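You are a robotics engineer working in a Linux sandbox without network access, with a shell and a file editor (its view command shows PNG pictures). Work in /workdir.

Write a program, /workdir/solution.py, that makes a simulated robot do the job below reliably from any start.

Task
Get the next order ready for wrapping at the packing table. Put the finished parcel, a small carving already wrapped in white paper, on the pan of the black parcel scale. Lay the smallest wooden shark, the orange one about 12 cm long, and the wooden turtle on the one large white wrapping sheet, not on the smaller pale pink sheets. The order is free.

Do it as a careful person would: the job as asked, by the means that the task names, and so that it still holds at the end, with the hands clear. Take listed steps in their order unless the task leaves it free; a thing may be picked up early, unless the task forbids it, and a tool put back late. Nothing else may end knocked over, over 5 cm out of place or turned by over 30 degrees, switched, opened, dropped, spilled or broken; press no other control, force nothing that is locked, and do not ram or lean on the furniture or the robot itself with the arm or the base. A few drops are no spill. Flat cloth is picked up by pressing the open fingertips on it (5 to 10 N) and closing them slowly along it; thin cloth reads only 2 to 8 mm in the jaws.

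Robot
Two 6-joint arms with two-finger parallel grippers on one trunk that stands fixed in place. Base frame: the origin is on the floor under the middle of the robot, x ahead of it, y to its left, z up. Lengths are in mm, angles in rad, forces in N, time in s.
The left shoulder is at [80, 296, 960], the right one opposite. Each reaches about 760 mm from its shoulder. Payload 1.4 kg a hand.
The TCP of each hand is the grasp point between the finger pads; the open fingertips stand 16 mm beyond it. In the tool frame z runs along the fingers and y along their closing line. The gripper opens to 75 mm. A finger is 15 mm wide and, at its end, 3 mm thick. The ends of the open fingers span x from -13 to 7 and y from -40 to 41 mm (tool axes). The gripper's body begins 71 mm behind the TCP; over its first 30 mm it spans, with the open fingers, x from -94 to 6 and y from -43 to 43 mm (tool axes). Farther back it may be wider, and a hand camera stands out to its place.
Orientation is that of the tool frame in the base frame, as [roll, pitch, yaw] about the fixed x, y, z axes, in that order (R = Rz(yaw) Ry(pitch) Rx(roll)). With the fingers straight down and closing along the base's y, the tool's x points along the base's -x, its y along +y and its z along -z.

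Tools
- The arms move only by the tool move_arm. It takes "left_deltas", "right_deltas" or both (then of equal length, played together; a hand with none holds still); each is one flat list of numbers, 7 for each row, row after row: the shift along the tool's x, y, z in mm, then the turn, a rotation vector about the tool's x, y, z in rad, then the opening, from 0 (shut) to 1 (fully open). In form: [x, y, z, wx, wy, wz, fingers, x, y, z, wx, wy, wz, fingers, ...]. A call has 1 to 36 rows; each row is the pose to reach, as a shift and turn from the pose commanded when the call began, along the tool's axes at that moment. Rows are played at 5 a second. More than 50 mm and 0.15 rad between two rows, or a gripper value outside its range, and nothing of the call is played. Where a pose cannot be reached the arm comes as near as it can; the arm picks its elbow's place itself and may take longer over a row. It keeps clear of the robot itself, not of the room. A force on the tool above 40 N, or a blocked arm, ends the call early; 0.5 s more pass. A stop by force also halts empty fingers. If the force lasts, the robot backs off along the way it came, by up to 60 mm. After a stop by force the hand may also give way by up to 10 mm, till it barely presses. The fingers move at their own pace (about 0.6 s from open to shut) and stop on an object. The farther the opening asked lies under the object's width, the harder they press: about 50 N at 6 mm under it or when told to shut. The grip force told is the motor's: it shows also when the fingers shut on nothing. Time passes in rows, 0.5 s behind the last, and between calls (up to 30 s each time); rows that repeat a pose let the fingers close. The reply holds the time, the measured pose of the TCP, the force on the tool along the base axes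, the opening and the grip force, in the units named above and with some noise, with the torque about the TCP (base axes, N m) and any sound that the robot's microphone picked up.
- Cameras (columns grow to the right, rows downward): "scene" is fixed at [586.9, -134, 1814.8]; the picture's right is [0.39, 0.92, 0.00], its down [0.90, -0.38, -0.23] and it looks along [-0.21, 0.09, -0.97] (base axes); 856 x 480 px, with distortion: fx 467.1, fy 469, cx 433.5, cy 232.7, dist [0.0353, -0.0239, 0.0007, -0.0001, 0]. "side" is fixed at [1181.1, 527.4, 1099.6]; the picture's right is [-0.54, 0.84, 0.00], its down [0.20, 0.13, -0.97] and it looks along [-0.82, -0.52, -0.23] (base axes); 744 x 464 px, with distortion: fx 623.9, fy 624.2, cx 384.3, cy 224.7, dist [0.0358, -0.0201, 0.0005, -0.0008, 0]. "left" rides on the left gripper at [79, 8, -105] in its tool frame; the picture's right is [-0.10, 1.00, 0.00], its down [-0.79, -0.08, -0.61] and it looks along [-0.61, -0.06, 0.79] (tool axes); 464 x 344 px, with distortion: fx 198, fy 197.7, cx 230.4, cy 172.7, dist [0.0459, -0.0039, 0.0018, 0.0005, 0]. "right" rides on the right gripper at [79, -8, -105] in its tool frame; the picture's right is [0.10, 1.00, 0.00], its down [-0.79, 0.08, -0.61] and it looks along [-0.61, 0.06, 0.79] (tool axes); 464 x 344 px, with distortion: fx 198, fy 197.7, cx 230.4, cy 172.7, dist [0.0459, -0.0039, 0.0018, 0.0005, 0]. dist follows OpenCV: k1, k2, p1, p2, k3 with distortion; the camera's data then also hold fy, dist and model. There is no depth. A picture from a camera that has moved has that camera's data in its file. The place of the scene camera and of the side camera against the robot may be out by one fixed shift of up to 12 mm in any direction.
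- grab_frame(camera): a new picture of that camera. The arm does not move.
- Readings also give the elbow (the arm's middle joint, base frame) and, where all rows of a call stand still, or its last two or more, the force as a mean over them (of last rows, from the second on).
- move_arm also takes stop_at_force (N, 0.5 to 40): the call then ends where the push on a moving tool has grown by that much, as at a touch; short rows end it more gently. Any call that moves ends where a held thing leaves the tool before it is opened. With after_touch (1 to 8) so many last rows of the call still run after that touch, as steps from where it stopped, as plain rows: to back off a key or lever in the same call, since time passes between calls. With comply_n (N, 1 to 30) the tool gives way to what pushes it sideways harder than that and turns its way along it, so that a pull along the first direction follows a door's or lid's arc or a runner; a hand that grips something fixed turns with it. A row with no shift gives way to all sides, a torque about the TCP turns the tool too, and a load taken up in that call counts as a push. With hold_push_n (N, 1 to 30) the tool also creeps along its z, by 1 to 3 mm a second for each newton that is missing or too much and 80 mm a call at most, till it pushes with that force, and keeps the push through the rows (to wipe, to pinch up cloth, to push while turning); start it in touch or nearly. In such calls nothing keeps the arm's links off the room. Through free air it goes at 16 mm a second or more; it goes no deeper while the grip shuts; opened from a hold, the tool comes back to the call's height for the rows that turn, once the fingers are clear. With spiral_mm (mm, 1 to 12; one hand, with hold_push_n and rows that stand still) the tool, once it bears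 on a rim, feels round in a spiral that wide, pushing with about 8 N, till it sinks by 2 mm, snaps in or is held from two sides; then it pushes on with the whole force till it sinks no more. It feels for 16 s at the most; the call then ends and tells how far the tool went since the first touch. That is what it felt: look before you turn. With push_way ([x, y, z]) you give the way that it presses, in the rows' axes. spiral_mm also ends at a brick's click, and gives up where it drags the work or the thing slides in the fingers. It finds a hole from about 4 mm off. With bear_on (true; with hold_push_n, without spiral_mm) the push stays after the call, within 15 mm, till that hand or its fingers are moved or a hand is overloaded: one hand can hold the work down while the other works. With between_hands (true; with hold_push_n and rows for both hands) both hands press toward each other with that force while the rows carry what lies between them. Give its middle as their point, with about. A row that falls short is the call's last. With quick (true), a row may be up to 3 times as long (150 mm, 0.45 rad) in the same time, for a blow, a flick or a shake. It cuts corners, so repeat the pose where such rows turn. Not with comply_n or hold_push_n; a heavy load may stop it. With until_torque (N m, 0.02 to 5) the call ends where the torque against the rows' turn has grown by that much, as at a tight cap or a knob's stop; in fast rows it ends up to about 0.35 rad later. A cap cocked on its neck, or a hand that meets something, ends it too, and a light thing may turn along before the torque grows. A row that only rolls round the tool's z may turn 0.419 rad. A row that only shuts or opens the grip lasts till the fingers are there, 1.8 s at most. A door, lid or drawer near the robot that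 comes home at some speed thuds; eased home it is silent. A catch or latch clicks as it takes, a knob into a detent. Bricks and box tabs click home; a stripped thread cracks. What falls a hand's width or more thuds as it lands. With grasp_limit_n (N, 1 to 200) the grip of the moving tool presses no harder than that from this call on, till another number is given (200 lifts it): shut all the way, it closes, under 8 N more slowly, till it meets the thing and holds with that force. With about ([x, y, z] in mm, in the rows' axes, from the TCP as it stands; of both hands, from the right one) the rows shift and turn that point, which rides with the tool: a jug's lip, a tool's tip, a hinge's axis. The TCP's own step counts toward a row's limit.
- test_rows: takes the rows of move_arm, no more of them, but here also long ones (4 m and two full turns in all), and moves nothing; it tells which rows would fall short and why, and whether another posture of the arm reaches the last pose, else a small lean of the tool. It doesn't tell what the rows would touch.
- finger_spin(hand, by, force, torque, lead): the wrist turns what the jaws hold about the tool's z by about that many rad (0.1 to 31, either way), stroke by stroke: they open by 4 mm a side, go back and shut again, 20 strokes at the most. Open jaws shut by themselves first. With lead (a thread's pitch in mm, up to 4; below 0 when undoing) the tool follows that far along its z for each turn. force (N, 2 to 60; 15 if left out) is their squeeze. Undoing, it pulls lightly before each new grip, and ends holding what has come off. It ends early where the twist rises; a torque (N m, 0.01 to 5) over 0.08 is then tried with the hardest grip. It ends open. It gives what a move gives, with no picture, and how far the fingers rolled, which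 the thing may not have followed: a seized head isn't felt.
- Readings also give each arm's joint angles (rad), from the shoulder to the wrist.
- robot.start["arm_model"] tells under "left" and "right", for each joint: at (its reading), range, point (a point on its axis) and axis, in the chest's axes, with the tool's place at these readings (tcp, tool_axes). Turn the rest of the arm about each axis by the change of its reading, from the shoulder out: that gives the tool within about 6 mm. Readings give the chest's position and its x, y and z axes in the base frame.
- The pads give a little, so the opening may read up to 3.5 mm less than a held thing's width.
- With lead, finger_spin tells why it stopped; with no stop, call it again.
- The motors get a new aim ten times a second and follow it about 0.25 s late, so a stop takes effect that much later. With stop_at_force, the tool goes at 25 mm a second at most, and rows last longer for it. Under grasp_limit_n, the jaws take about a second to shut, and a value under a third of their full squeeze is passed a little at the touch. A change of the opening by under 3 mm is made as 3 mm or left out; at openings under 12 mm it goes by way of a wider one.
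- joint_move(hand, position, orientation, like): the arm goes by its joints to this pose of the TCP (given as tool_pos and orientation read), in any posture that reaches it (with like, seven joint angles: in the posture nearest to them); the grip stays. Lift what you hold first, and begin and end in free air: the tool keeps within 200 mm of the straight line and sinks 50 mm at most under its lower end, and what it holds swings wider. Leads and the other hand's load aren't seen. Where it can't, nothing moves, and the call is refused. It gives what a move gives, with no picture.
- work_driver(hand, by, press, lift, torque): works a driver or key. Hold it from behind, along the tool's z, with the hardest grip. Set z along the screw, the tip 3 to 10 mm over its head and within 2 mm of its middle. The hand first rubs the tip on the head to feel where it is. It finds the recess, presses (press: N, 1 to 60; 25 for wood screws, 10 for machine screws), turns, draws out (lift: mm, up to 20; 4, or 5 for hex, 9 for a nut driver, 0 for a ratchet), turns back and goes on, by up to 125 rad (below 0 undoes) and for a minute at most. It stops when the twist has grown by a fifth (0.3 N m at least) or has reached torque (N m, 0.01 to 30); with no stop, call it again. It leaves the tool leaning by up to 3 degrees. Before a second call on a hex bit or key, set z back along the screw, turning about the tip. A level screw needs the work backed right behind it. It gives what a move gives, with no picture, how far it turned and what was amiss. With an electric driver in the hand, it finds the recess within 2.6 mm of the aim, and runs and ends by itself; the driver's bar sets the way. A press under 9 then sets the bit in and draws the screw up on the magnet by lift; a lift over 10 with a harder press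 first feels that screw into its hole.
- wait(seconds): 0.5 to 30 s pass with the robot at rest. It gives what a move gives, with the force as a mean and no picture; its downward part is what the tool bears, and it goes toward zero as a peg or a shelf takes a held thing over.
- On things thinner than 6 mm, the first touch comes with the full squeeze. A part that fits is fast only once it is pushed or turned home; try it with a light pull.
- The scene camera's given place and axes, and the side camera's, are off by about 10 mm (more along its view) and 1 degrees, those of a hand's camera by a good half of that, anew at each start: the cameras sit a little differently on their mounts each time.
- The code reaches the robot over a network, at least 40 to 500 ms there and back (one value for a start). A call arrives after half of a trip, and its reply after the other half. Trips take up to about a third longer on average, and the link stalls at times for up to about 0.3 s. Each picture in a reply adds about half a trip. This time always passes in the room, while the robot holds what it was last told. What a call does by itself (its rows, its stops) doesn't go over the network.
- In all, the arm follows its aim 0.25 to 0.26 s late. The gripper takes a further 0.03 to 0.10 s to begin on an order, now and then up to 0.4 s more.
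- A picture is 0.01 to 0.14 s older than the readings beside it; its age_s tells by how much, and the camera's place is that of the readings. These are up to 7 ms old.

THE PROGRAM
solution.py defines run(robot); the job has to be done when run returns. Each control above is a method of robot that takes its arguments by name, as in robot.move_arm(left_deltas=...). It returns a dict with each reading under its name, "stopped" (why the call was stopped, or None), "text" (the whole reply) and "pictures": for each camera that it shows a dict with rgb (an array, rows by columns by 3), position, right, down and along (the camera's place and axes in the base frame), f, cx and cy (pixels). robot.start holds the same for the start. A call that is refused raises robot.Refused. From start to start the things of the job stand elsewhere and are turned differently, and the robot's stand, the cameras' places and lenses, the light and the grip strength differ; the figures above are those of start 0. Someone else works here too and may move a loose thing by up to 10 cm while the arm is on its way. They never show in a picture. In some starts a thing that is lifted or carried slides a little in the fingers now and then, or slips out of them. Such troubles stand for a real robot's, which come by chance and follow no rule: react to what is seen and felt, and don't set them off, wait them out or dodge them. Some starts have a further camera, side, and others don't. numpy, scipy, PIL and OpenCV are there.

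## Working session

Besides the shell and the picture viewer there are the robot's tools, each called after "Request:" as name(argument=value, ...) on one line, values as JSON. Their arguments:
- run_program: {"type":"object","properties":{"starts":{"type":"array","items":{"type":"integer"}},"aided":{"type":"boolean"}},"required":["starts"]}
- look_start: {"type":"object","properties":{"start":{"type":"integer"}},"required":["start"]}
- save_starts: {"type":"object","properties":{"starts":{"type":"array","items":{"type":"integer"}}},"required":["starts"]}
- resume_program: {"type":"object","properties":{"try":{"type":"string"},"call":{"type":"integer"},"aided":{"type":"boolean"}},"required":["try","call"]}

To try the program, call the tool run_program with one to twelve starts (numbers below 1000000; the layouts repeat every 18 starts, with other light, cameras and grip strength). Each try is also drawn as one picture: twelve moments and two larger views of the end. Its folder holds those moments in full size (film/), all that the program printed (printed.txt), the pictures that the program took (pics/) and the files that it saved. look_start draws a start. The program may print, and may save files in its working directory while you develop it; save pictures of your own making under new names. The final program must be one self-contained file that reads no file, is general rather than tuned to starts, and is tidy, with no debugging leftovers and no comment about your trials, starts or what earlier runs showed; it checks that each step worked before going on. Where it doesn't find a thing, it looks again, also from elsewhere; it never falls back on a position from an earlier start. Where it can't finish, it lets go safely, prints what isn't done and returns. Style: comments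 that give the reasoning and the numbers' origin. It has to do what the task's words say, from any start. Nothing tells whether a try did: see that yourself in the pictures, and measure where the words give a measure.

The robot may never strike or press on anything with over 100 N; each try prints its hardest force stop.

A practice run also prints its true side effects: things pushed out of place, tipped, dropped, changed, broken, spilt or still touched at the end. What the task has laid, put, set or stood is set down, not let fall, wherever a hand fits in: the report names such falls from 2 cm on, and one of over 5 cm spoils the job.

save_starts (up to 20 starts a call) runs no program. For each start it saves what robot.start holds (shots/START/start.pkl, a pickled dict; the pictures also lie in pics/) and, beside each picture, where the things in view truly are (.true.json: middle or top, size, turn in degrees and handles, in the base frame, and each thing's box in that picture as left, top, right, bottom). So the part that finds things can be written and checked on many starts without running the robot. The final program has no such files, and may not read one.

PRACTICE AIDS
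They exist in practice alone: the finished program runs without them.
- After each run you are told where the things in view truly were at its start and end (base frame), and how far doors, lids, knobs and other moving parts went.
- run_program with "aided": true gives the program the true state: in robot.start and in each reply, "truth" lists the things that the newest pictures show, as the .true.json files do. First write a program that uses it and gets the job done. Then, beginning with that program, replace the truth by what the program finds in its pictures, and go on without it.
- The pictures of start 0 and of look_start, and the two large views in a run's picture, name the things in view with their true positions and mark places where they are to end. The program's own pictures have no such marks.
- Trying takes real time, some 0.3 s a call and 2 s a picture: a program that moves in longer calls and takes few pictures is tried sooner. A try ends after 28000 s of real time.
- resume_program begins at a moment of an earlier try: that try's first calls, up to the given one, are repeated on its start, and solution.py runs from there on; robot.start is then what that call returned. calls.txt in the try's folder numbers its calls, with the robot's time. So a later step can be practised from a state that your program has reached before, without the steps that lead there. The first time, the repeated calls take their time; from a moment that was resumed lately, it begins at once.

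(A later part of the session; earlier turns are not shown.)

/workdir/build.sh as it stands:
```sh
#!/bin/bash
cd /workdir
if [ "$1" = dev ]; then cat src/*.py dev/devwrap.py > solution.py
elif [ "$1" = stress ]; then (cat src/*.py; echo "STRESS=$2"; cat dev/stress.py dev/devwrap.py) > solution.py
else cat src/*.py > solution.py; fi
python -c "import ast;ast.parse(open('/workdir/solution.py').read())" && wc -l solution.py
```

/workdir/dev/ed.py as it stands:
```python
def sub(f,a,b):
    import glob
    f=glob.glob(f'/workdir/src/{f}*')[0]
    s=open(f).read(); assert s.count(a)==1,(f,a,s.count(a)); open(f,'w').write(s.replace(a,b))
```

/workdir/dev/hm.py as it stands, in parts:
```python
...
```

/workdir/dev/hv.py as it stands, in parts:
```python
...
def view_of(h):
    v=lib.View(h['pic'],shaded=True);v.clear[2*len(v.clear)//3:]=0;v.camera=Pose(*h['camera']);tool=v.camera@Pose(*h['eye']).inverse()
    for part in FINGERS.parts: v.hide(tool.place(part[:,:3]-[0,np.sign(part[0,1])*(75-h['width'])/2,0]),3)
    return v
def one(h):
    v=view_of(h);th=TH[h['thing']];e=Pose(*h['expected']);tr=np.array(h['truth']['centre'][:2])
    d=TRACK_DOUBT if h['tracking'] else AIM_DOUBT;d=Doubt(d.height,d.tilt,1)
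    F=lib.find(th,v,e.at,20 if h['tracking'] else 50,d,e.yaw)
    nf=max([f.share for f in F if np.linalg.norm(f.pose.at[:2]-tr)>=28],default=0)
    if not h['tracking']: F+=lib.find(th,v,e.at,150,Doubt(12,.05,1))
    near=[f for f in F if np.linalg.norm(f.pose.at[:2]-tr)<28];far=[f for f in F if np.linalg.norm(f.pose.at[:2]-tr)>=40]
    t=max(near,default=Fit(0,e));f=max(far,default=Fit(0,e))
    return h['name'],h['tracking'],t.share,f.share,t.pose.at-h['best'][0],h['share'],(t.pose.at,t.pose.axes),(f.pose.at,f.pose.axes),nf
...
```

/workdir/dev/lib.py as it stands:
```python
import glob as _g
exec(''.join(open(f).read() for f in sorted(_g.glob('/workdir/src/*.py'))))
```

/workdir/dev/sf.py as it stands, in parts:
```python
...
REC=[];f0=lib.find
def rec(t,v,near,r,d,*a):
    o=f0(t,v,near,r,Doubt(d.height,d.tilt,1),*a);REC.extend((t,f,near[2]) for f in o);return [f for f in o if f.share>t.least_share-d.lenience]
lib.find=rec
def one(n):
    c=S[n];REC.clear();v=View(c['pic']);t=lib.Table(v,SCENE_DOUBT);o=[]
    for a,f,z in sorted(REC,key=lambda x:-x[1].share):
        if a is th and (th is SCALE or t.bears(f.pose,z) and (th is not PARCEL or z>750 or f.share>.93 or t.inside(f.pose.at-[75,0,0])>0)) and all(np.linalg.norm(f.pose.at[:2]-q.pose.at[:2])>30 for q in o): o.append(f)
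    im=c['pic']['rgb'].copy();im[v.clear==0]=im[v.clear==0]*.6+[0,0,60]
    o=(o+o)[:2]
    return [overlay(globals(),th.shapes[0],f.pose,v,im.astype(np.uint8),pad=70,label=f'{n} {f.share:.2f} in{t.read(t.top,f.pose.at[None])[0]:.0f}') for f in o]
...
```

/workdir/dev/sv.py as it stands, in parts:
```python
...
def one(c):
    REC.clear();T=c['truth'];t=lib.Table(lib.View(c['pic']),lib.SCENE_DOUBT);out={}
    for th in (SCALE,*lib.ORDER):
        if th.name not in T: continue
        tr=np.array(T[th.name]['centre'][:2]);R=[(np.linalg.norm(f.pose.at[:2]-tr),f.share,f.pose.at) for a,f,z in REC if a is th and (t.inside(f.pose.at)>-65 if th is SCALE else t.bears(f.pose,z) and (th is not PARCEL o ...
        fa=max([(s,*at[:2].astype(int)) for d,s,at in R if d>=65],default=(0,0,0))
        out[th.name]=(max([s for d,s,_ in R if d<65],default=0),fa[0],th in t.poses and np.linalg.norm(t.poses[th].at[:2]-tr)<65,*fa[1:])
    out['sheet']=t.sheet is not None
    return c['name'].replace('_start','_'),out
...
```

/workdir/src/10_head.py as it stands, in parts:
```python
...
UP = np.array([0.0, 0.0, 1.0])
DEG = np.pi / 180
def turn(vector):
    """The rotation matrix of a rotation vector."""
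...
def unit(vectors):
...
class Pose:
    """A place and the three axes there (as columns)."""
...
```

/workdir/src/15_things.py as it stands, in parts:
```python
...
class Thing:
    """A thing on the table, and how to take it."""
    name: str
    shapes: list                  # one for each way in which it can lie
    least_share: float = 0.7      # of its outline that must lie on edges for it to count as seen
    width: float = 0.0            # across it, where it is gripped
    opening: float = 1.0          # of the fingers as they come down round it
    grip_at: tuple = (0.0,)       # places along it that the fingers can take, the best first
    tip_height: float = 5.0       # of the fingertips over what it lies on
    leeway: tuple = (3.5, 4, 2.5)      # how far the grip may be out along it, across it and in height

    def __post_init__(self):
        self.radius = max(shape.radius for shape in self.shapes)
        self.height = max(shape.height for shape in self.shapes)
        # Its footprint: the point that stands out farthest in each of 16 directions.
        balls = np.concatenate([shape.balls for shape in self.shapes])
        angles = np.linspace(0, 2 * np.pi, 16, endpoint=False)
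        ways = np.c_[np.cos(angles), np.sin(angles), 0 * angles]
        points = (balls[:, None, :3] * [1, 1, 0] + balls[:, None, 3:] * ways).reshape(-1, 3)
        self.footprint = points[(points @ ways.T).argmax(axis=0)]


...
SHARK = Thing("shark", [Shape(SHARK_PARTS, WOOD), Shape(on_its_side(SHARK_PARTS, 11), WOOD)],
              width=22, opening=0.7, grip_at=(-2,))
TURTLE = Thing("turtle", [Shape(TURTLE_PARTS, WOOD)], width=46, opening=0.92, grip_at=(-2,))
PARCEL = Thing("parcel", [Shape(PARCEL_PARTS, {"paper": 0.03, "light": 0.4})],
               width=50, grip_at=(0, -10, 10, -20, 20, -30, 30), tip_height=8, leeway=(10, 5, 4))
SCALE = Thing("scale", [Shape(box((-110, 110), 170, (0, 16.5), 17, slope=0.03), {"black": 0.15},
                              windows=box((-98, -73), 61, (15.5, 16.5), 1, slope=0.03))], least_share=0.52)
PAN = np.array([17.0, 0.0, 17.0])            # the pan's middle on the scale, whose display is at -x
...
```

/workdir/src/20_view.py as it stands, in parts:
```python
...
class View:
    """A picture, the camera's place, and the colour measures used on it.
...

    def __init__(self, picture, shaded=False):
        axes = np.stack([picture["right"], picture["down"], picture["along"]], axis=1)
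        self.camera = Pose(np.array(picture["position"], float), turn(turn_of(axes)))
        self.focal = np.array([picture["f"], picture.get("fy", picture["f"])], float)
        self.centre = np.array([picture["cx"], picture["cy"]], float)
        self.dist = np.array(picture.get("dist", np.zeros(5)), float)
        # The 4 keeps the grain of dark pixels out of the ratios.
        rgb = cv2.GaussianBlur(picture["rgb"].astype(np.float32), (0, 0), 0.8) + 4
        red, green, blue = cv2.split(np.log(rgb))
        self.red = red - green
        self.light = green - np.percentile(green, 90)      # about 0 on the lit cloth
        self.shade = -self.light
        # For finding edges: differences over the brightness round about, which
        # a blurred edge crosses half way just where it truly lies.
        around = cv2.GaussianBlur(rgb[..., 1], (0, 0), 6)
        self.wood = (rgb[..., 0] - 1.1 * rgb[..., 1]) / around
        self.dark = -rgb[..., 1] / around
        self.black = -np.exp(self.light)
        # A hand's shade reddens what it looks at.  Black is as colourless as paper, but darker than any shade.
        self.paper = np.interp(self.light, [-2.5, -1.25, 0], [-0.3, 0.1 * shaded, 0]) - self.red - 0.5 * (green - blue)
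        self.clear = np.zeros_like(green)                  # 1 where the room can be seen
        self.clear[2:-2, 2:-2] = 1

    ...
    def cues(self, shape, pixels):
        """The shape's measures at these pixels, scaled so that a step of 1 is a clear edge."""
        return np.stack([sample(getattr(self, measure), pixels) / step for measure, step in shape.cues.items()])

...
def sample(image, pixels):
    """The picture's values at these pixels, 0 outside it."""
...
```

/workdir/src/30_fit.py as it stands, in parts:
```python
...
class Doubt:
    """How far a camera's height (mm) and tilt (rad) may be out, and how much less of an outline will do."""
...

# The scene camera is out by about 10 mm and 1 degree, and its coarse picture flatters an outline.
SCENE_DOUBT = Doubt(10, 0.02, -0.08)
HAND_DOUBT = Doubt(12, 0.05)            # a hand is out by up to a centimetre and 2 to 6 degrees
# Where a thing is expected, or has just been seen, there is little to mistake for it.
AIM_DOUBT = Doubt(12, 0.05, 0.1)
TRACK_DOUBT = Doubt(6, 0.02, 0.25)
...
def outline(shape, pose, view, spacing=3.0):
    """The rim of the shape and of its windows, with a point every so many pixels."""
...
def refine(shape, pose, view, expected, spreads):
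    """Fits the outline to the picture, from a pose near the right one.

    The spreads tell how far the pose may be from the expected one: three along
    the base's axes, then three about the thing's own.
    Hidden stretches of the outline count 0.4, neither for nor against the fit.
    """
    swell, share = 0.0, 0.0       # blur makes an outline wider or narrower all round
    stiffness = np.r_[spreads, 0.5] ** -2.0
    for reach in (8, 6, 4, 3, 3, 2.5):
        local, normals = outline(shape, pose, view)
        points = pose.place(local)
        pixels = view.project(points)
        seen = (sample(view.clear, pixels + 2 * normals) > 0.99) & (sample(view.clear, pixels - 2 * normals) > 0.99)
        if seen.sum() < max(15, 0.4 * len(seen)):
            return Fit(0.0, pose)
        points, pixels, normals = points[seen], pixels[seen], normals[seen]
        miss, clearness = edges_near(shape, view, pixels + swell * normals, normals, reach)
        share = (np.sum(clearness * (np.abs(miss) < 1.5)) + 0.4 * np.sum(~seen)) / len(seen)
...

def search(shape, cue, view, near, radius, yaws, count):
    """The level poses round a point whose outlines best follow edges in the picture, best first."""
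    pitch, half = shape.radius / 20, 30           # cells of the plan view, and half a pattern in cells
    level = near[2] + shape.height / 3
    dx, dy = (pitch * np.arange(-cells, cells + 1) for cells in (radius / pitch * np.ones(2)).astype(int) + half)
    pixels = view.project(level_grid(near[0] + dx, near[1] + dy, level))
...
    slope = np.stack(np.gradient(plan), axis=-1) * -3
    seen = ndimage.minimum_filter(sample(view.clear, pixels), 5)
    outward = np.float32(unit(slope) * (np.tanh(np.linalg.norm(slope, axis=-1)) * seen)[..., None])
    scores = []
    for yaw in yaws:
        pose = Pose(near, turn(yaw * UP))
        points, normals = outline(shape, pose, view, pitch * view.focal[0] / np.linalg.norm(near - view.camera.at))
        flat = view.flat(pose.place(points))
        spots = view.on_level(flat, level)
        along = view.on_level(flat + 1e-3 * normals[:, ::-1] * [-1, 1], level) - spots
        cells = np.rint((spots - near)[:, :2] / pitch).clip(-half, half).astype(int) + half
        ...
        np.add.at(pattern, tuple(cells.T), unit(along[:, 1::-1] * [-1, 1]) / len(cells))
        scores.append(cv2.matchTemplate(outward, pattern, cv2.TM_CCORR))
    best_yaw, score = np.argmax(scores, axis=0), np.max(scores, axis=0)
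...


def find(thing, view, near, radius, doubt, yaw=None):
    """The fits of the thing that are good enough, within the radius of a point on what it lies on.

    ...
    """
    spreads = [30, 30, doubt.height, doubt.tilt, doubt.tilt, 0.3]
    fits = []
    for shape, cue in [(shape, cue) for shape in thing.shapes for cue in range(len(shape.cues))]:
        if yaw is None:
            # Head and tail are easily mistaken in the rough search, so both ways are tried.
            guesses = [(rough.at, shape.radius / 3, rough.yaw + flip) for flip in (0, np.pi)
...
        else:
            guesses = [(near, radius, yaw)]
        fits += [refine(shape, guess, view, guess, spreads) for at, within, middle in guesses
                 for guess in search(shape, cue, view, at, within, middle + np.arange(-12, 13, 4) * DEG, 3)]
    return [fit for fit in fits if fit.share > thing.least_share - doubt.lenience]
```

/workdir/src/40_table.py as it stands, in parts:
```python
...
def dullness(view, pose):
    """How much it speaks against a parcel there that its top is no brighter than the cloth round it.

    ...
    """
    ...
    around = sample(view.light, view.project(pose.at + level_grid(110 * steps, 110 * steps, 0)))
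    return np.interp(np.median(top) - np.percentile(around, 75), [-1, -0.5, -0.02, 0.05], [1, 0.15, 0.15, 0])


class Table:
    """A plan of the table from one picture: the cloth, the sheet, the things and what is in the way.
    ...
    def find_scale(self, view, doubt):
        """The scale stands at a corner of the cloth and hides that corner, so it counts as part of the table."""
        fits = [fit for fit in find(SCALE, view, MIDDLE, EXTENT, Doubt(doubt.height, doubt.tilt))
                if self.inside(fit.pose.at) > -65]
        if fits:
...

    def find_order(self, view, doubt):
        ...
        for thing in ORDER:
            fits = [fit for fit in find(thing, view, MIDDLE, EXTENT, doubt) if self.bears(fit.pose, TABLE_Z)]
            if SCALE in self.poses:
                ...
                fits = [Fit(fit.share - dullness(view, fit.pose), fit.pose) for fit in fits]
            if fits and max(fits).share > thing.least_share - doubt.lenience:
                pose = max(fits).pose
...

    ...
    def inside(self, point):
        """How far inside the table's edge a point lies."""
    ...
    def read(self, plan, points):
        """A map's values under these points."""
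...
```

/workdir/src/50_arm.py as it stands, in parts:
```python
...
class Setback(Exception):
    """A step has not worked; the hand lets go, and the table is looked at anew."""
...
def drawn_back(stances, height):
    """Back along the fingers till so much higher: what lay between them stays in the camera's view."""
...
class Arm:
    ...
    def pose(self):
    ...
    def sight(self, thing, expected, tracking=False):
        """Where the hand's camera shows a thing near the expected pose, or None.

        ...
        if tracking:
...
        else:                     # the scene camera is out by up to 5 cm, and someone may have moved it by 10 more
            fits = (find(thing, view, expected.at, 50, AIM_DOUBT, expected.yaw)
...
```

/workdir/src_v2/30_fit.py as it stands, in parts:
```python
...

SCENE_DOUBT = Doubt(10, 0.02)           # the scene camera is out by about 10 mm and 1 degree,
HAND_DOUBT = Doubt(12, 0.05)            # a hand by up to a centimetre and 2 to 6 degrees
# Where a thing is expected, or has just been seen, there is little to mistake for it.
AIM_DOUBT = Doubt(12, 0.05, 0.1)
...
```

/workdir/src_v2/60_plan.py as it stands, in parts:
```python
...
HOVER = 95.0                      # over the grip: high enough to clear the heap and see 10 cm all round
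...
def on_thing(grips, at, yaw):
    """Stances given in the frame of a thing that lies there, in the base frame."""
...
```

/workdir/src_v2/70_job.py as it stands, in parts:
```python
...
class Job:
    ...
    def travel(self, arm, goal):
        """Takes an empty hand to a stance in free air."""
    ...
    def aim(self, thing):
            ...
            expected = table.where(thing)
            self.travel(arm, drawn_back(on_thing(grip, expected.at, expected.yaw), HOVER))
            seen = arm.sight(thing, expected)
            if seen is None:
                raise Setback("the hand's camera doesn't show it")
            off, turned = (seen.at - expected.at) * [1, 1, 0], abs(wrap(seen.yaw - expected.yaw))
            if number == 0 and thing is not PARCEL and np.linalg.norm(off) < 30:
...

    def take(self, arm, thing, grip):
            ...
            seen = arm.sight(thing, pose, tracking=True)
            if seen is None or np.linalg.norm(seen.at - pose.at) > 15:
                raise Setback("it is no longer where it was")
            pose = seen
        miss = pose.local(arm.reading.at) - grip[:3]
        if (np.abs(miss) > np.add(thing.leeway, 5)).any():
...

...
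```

```bash
cd /workdir && export OMP_NUM_THREADS=1 OPENBLAS_NUM_THREADS=1; python - <<'EOF'
import sys;sys.path.insert(0,'dev')
from ed import sub
sub('15','{"paper": 0.03, "light": 0.4}','{"paper": 0.035, "light": 0.25, "shade": 0.25}')
s=open('dev/sv.py').read()
s=s.replace("R=[(np.linalg.norm(f.pose.at[:2]-tr),f.share,f.pose.at)","R=[(np.linalg.norm(f.pose.at[:2]-tr),f.share-(dullness(v,f.pose) if th is PARCEL else 0),f.pose.at)").replace("t=lib.Table(lib.View(c['pic']),","v=lib.View(c['pic']);t=lib.Table(v,").replace(" and (th is not PARCEL or z>750 or f.share>.93 or t.inside(f.pose.at-[75,0,0])>0)","")
open('dev/sv.py','w').write(s)
s=open('dev/sf.py').read().replace(" and (th is not PARCEL or z>750 or f.share>.93 or t.inside(f.pose.at-[75,0,0])>0)","").replace("    for a,f,z in sorted(REC,","    for a,f,z in REC:\n        if a is PARCEL: f.share-=dullness(v,f.pose)\n    for a,f,z in sorted(REC,")
open('dev/sf.py','w').write(s)
EOF
python dev/sv.py "ORDER=(PARCEL,)" | grep -A1 parcel; python dev/hm.py '010_8#14' '009_16#20' '008_7#18' '009_17#18' '009_10#17' '008_0#18'
```

```text
parcel found 58 of 58 true low s56:0.78 s57:0.82 s30:0.84 s47:0.87 s28:0.88 
    false high s28:0.86@283,-247 s11:0.81@346,-265 s47:0.76@365,-281 s5:0.76@360,-303 s54:0.76@344,-256
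parcel found 111 of 112 true low 007_7#126:0.00 007_2#89:0.85 007_2#54:0.86 007_2#5:0.87 010_2#5:0.87 
    false high 007_7#44:0.85@360,-298 007_7#78:0.84@360,-298 007_7#112:0.84@359,-298 009_11#115:0.84@351,-350 009_14#103:0.83@347,-247
```

View /workdir/dev/a.png

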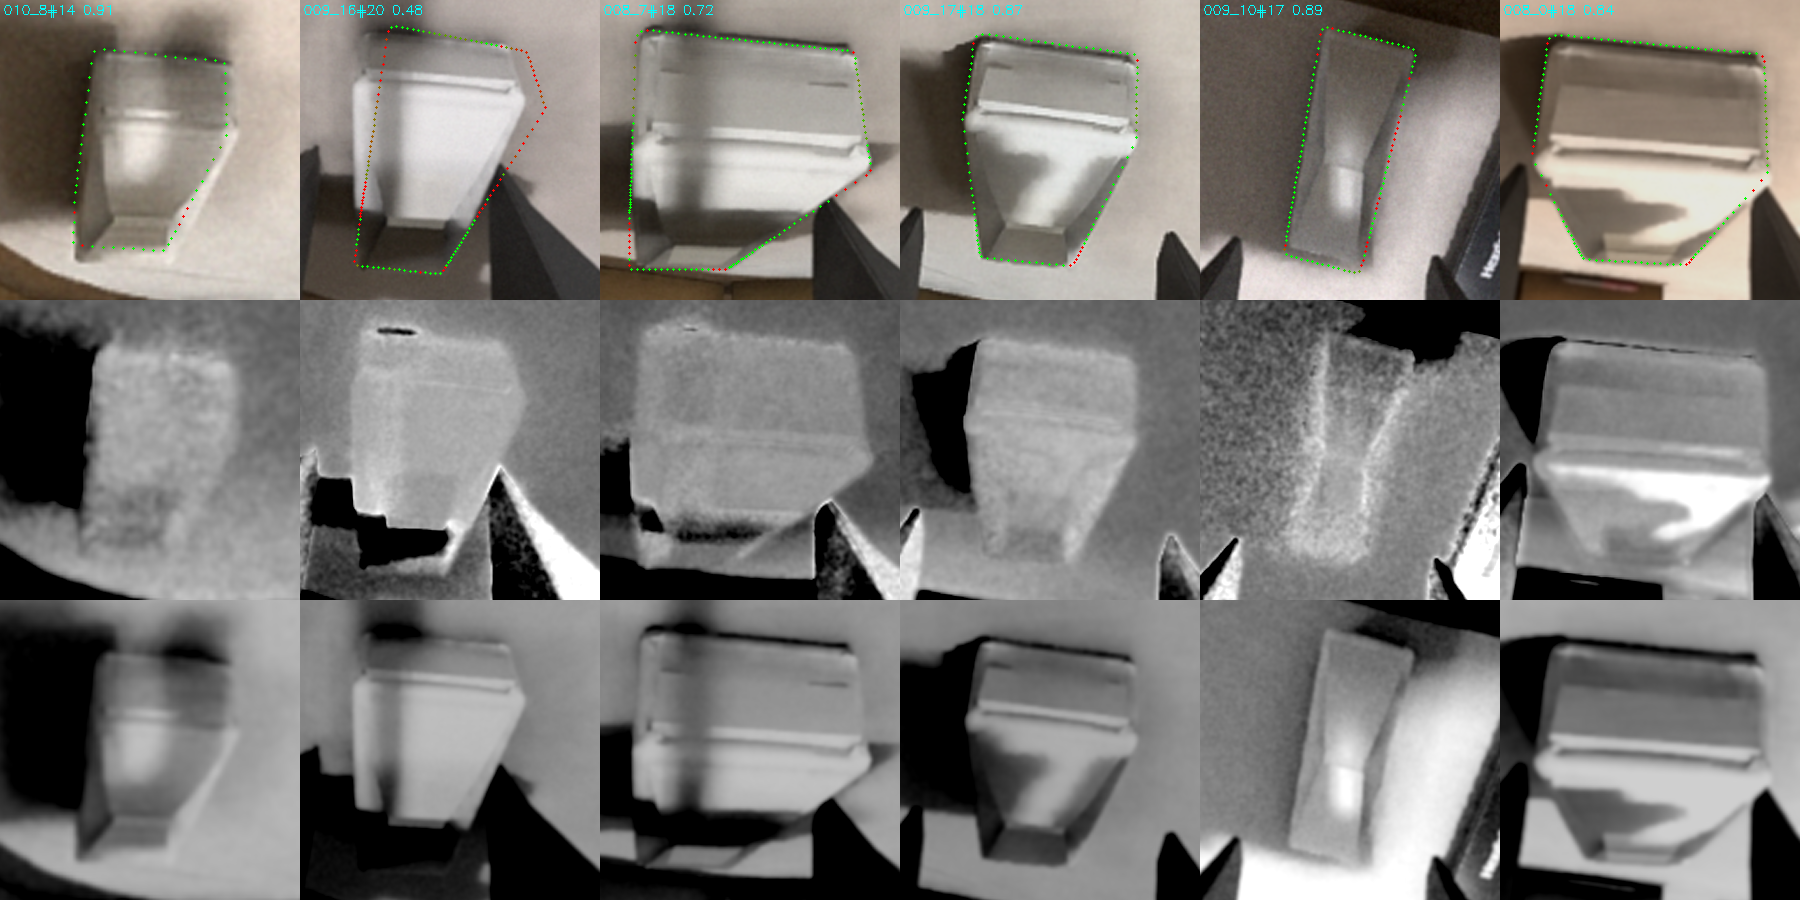

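```bash
cd /workdir && export OMP_NUM_THREADS=1 OPENBLAS_NUM_THREADS=1; python - <<'EOF'
import sys;sys.path.insert(0,'dev')
from ed import sub
sub('15','"paper": 0.035','"paper": 0.03')
sub('40','''    return np.interp(np.median(top) - np.percentile(around, 75), [-1, -0.5, -0.02, 0.05], [1, 0.15, 0.15, 0])''',
'''    cloth = max(np.percentile(around, 75), -0.35)          # on the scale there is little of it near
    return np.interp(np.median(top) - cloth, [-1, -0.5, -0.02, 0.05], [1, 0.15, 0.15, 0])''')
s=open('src/30_fit.py').read()
a=s.index('    fits = []\n    for shape, cue')
s=s[:a]+'''    fits = []
    for shape in thing.shapes:
        guesses = [] if yaw is None else [Pose(near, turn(yaw * UP))]
        for cue in range(len(shape.cues)):
            if yaw is None:
                # Head and tail are easily mistaken in the rough search, so both ways are tried.
                areas = [(rough.at, shape.radius / 3, rough.yaw + flip) for flip in (0, np.pi)
                         for rough in search(shape, cue, view, near, radius, np.arange(0, 360, 10) * DEG, 5)]
            else:
                areas = [(near, radius, yaw)]
            for at, within, middle in areas:
                guesses += search(shape, cue, view, at, within, middle + np.arange(-12, 13, 4) * DEG, 3)
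        fits += [refine(shape, guess, view, guess, spreads) for guess in guesses]
    return [fit for fit in fits if fit.share > thing.least_share - doubt.lenience]
'''
s=s.replace('''    for reach in (8, 6, 4, 3, 3, 2.5):
''','''    close = np.linalg.norm(pose.at - view.camera.at) < 160           # there a millimetre is over a pixel
    for reach in (16, 12) * int(close) + (8, 6, 4, 3, 3, 2.5):
''')
open('src/30_fit.py','w').write(s)
sub('50','''            fits = find(thing, view, expected.at, 20, TRACK_DOUBT, expected.yaw)
''','''            fits = [fit for fit in find(thing, view, expected.at, 15, TRACK_DOUBT, expected.yaw)
                    if np.linalg.norm(fit.pose.at - expected.at) < 15]
''')
sub('70','''            if seen is None or np.linalg.norm(seen.at - pose.at) > 15:
                raise Setback("it is no longer where it was")
            pose = seen
''','''            # Once the fingers are round the parcel they hide much of it; the grip's width will tell.
            if seen is None and (height or thing is not PARCEL):
                raise Setback("it is no longer where it was")
            pose = seen or pose
''')
sub('70','''            self.travel(arm, drawn_back(on_thing(grip, expected.at, expected.yaw), HOVER))
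            seen = arm.sight(thing, expected)
            if seen is None:
                raise Setback("the hand's camera doesn't show it")
''','''            for height in (HOVER, HOVER + 70):     # from higher up the hand's shade falls elsewhere
                self.travel(arm, drawn_back(on_thing(grip, expected.at, expected.yaw), height))
                seen = arm.sight(thing, expected)
                if seen:
                    break
            else:
                raise Setback("the hand's camera doesn't show it")
''')
s=open('dev/hv.py').read().replace("F=lib.find(th,v,e.at,20 if h['tracking'] else 50,d,e.yaw)","F=lib.find(th,v,e.at,15 if h['tracking'] else 50,d,e.yaw)\n    if h['tracking']: F=[f for f in F if np.linalg.norm(f.pose.at-e.at)<15]")
open('dev/hv.py','w').write(s)
EOF
python dev/hv.py parcel | cut -c1-230;python dev/hv.py shark | cut -c1-230;python dev/hv.py turtle | cut -c1-230; python dev/sv.py "ORDER=(PARCEL,);PARCEL.shapes[0].cues.pop('shade')" | grep -A1 parcel
```

```text
aim 64 mean 0.913 (was 0.795) low 08_1#84:0.83(0.77) 09_17#86:0.84(0.79) 08_1#11:0.84(0.69) 08_1#82:0.84(0.72) 10_2#16:0.84(0.83) 09_10#140:0.85(0.62) 07_2#97:0.85(0.83) 09_17#88:0.85(0.82) 09_17#16:0.86(0.79)
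   false 09_10#140:0.80/0.85 07_7#120:0.78/1.00 07_7#118:0.77/0.99 09_10#17:0.76/0.90 09_10#15:0.73/0.95 09_10#142:0.72/0.89
   narrow false 08_0#80:0.74/0.96 08_0#13:0.72/0.93 09_10#15:0.71/0.95 09_10#17:0.70/0.90 09_10#96:0.68/0.93 | margin [0.04 0.14 0.16 0.18 0.19 0.2 ]
   shift 10_8#14:[112  52  -9] 10_8#75:[111  50  -9] 10_8#128:[113  43 -15] 10_8#146:[109  49 -13] 10_8#119:[109  46 -10]
tracking 51 mean 0.815 (was 0.721) low 07_0#97:0.00(0.29) 07_7#122:0.00(0.42) 07_0#155:0.34(0.24) 07_0#136:0.52(0.55) 08_0#85:0.57(0.59) 09_17#93:0.59(0.52) 09_17#21:0.73(0.42) 08_7#18:0.75(0.58) 10_11#18:0.76(0.73)
   false 07_7#122:0.47/0.00 07_0#97:0.20/0.00 07_0#15:0.00/0.96 07_0#18:0.00/0.90 07_0#112:0.00/0.87 07_0#117:0.00/0.88
   narrow false 07_7#122:0.47/0.00 07_0#97:0.20/0.00 07_0#15:0.00/0.96 07_0#18:0.00/0.90 07_0#112:0.00/0.87 | margin [0.34 0.52 0.57 0.59 0.73 0.75]
   shift 07_0#136:[-8 -9  2] 09_16#20:[-5 -4  3] 08_0#18:[-3  4 -3] 08_3#18:[-1 -1  5] 09_17#18:[-2 -1  5]
aim 59 mean 0.954 (was 0.947) low 09_14#108:0.79(0.68) 09_14#106:0.80(0.74) 09_10#105:0.81(0.67) 09_10#103:0.84(0.74) 09_8#50:0.92(0.92) 10_8#20:0.92(0.92) 08_1#20:0.94(0.94) 08_6#47:0.94(0.94) 10_5#49:0.94(0.94)
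   false 08_6#47:0.68/0.94 08_1#20:0.57/0.94 08_1#120:0.57/0.98 08_3#53:0.56/0.94 08_3#51:0.55/0.94 08_6#50:0.55/1.00
   narrow false 09_16#49:0.25/0.96 09_16#51:0.25/0.98 07_7#47:0.09/0.97 07_0#29:0.00/0.96 07_2#25:0.00/0.97 | margin [0.26 0.34 0.37 0.39 0.39 0.4 ]
   shift 09_10#105:[-5  0 12] 09_10#103:[-6  0 10] 09_14#108:[-5 -1 10] 09_14#106:[-5 -1  8] 07_0#29:[-1  0  1]
tracking 60 mean 0.902 (was 0.895) low 09_10#110:0.62(0.51) 09_14#113:0.68(0.54) 09_14#110:0.72(0.63) 09_10#107:0.74(0.69) 10_5#56:0.78(0.78) 09_10#32:0.80(0.80) 09_13#61:0.83(0.83) 09_12#54:0.83(0.83) 07_7#55:0.84(0.83)
   false 07_0#31:0.00/0.95 07_0#34:0.00/0.90 07_2#29:0.00/0.94 07_2#32:0.00/0.90 07_7#52:0.00/0.92 07_7#55:0.00/0.84
   narrow false 07_0#31:0.00/0.95 07_0#34:0.00/0.90 07_2#29:0.00/0.94 07_2#32:0.00/0.90 07_7#52:0.00/0.92 | margin [0.62 0.68 0.72 0.74 0.78 0.8 ]
   shift 09_10#107:[-6  0  9] 09_14#110:[-5 -1  7] 09_10#110:[-5 -1  1] 09_14#113:[-5 -1  0] 07_9#49:[ 0  1 -1]
aim 61 mean 0.925 (was 0.925) low 08_1#37:0.76(0.76) 08_1#39:0.83(0.83) 08_7#78:0.85(0.85) 09_14#67:0.85(0.85) 08_7#80:0.87(0.87) 07_7#83:0.87(0.87) 07_7#81:0.88(0.88) 09_15#100:0.88(0.88) 10_15#56:0.89(0.89)
   false 08_1#37:0.34/0.76 07_0#58:0.00/0.94 07_2#57:0.00/0.97 07_7#81:0.00/0.88 07_7#83:0.00/0.87 07_9#76:0.00/0.94
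   narrow false 07_7#81:0.14/0.88 07_0#58:0.00/0.94 07_2#57:0.00/0.97 07_7#83:0.00/0.87 07_9#76:0.00/0.94 | margin [0.42 0.83 0.85 0.85 0.87 0.87]
   shift 07_7#81:[0 0 0] 07_9#76:[0 0 0] 08_7#80:[0 0 0] 07_7#83:[0 0 0] 09_16#85:[0 0 0]
tracking 60 mean 0.825 (was 0.834) low 08_0#66:0.00(0.03) 09_13#94:0.00(0.11) 09_8#109:0.00(0.18) 10_8#63:0.00(0.20) 07_7#89:0.76(0.76) 08_7#88:0.76(0.76) 08_1#46:0.78(0.77) 10_15#63:0.80(0.80) 08_4#74:0.80(0.80)
   false 10_8#63:0.13/0.00 09_8#109:0.10/0.00 09_13#94:0.04/0.00 08_0#66:0.01/0.00 07_0#60:0.00/0.93 07_0#63:0.00/0.93
   narrow false 10_8#63:0.13/0.00 09_8#109:0.10/0.00 09_13#94:0.04/0.00 08_0#66:0.01/0.00 07_0#60:0.00/0.93 | margin [0.76 0.76 0.78 0.8  0.8  0.8 ]
   shift 07_9#78:[0 0 0] 07_7#89:[0 0 0] 07_7#86:[0 0 0] 08_7#88:[0 0 0] 07_9#81:[0 0 0]
parcel found 58 of 58 true low s56:0.81 s30:0.85 s47:0.87 s28:0.88 s45:0.90 
    false high s26:0.76@303,275 s32:0.75@331,478 s11:0.75@386,-364 s42:0.74@361,515 s28:0.74@311,531
parcel found 111 of 112 true low 007_7#126:0.00 010_2#5:0.87 007_2#89:0.89 007_2#5:0.89 007_2#54:0.89 
    false high 009_14#103:0.79@346,-243 008_6#81:0.79@439,-247 007_7#78:0.78@359,-298 007_7#44:0.78@359,-298 007_7#112:0.78@358,-297
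```

```bash
cd /workdir && export OMP_NUM_THREADS=1 OPENBLAS_NUM_THREADS=1; python - <<'EOF'
import sys;sys.path.insert(0,'dev')
from ed import sub
s=open('src/30_fit.py').read()
a=s.index('    fits = []\n    for shape in')
s=s[:a]+'''    fits = []
    for shape in thing.shapes:
        if yaw is None:
            # Head and tail are easily mistaken in the rough search, so both ways are tried.
            roughs = search(shape, view, near, radius, np.arange(0, 360, 10) * DEG, 5 * len(shape.cues))
            guesses, areas = [], [(rough.at, shape.radius / 3, rough.yaw + flip) for rough in roughs for flip in (0, np.pi)]
        else:
            guesses, areas = [Pose(near, turn(yaw * UP))], [(near, radius, yaw)]
        for at, within, middle in areas:
            guesses += search(shape, view, at, within, middle + np.arange(-12, 13, 4) * DEG, 2 + len(shape.cues))
        fits += [refine(shape, guess, view, guess, spreads) for guess in guesses]
    return [fit for fit in fits if fit.share > thing.least_share[view.close] - doubt.lenience]
'''
s=s.replace('def search(shape, cue, view','def search(shape, view')
s=s.replace('''    plan = cv2.GaussianBlur(view.cues(shape, pixels)[cue], (0, 0), 1)
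    slope = np.stack(np.gradient(plan), axis=-1) * -3
    seen = ndimage.minimum_filter(sample(view.clear, pixels), 5)
    outward = np.float32(unit(slope) * (np.tanh(np.linalg.norm(slope, axis=-1)) * seen)[..., None])
''','''    plans = ndimage.gaussian_filter(view.cues(shape, pixels), (0, 1, 1))
    slopes = np.stack(np.gradient(plans, axis=(1, 2)), axis=-1) * -3
    seen = ndimage.minimum_filter(sample(view.clear, pixels), 5)
    outwards = np.float32(unit(slopes) * (np.tanh(np.linalg.norm(slopes, axis=-1)) * seen)[..., None])
''')
s=s.replace("scores.append(cv2.matchTemplate(outward, pattern, cv2.TM_CCORR))","scores.append(np.max([cv2.matchTemplate(outward, pattern, cv2.TM_CCORR) for outward in outwards], axis=0))")
s=s.replace('''# The scene camera is out by about 10 mm and 1 degree, and its coarse picture flatters an outline.
SCENE_DOUBT = Doubt(10, 0.02, -0.08)
HAND_DOUBT = Doubt(12, 0.05)            # a hand is out by up to a centimetre and 2 to 6 degrees
''','''SCENE_DOUBT = Doubt(10, 0.02)           # the scene camera is out by about 10 mm and 1 degree,
HAND_DOUBT = Doubt(12, 0.05)            # a hand by up to a centimetre and 2 to 6 degrees
''')
open('src/30_fit.py','w').write(s)
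sub('40','EXTENT, Doubt(doubt.height, doubt.tilt))\n                if self','EXTENT, doubt) if self')
sub('40','max(fits).share > thing.least_share - doubt.lenience:','max(fits).share > thing.least_share[view.close]:')
sub('15','''    least_share: float = 0.7      # of its outline that must lie on edges for it to count as seen
''','''    least_share: tuple            # of its outline that must lie on edges: for the scene camera, for a hand's
''')
sub('15','''WOOD)],
              width=22''','''WOOD)], (0.77, 0.7),
              width=22''')
sub('15','WOOD)], width=46','WOOD)], (0.72, 0.7), width=46')
sub('15','"shade": 0.25})],','"shade": 0.25})], (0.78, 0.8),')
sub('15','least_share=0.52)','(0.52, 0.6))')
s=open('src/20_view.py').read()
s=s.replace('shaded=False):\n','close=False):\n        self.close = close        # whether it is a hand\'s, whose shade falls on what it shows\n').replace('0.1 * shaded','0.1 * close')
s=s.replace("        self.shade = -self.light\n","        self.shade = -self.light if close else None\n")
s=s.replace('''        return np.stack([sample(getattr(self, measure), pixels) / step for measure, step in shape.cues.items()])''','''        measures = [(getattr(self, name), step) for name, step in shape.cues.items()]
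        return np.stack([sample(measure, pixels) / step for measure, step in measures if measure is not None])''')
open('src/20_view.py','w').write(s)
sub('50','shaded=True','close=True')
import re
for f in ('hv','sv','sf'):
    s=open(f'dev/{f}.py').read().replace('shaded=True','close=True').replace('.least_share-d','.least_share[v.close]-d');open(f'dev/{f}.py','w').write(s)
EOF
python dev/hv.py parcel | cut -c1-230; time python dev/sv.py "ORDER=(PARCEL,)" | grep -A1 parcel;  python dev/sf.py parcel s56 s30 s47 '010_2#5' '009_14#103' '008_6#81'
```

```text
aim 64 mean 0.911 (was 0.795) low 08_1#84:0.83(0.77) 09_17#86:0.84(0.79) 09_10#140:0.84(0.62) 08_1#11:0.84(0.69) 08_1#82:0.84(0.72) 10_2#16:0.84(0.83) 10_8#14:0.85(0.57) 07_2#97:0.85(0.83) 09_17#88:0.85(0.82)
   false 09_10#140:0.80/0.84 09_10#17:0.76/0.90 09_10#15:0.73/0.95 09_10#142:0.72/0.89 09_10#96:0.71/0.93 10_15#93:0.69/0.92
   narrow false 08_0#13:0.72/0.93 09_10#15:0.71/0.95 09_10#17:0.70/0.90 09_10#96:0.68/0.93 10_2#14:0.68/0.92 | margin [0.03 0.14 0.16 0.18 0.19 0.19]
   shift 10_8#14:[111  53  -9] 10_8#75:[111  50  -9] 10_8#128:[111  44 -16] 10_8#146:[109  49 -13] 10_8#119:[109  46 -10]
tracking 51 mean 0.803 (was 0.721) low 07_0#97:0.00(0.29) 07_7#122:0.00(0.42) 07_0#155:0.34(0.24) 07_7#18:0.46(0.72) 07_0#136:0.52(0.55) 09_17#93:0.57(0.52) 08_0#85:0.57(0.59) 09_17#21:0.62(0.42) 08_7#18:0.75(0.58)
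   false 07_7#122:0.47/0.00 07_0#97:0.20/0.00 07_0#15:0.00/0.96 07_0#18:0.00/0.90 07_0#112:0.00/0.87 07_0#117:0.00/0.88
   narrow false 07_7#122:0.47/0.00 07_0#97:0.20/0.00 07_0#15:0.00/0.96 07_0#18:0.00/0.90 07_0#112:0.00/0.87 | margin [0.34 0.46 0.52 0.57 0.57 0.62]
   shift 07_0#136:[-8 -9  2] 09_16#20:[-5 -4  3] 08_0#18:[-3  4 -3] 09_17#18:[-2 -1  5] 08_6#16:[-2  0  4]
parcel found 58 of 58 true low s56:0.80 s30:0.85 s47:0.87 s28:0.88 s45:0.90 
    false high s5:0.79@497,277 s11:0.79@387,-363 s26:0.76@303,275 s32:0.75@331,478 s42:0.74@361,515
parcel found 111 of 112 true low 007_7#126:0.00 010_2#5:0.87 007_2#89:0.89 007_2#5:0.89 007_2#54:0.89 
    false high 009_14#103:0.79@346,-243 008_6#81:0.79@439,-247 007_7#78:0.78@359,-298 007_7#44:0.78@359,-298 007_7#112:0.78@358,-297
real	3m26.775s
user	6m41.679s
sys	0m1.130s
```

View /workdir/dev/a.png

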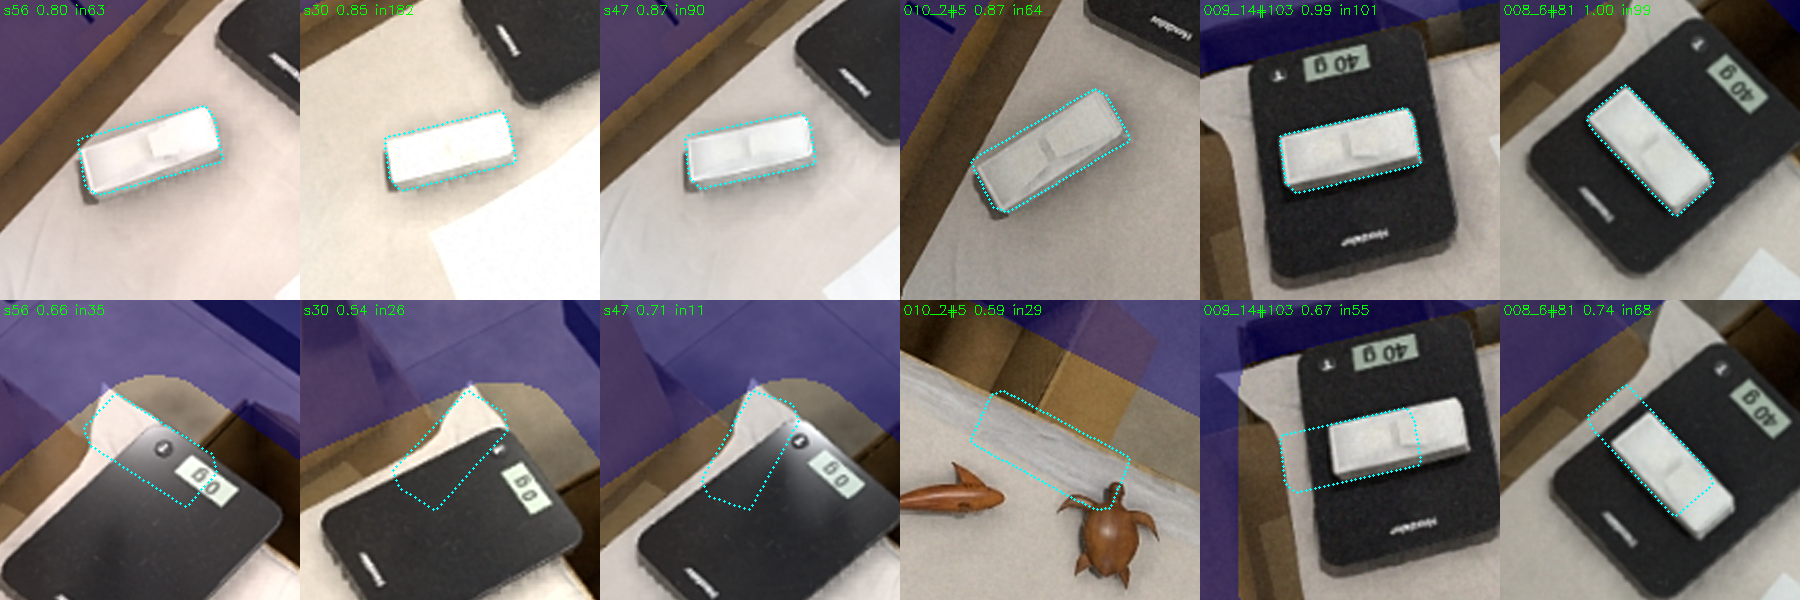

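```bash
cd /workdir && ./build.sh stress "{'parcel':.5,'shark':.4,'turtle':.4}"
```

```text
1188 solution.py
```

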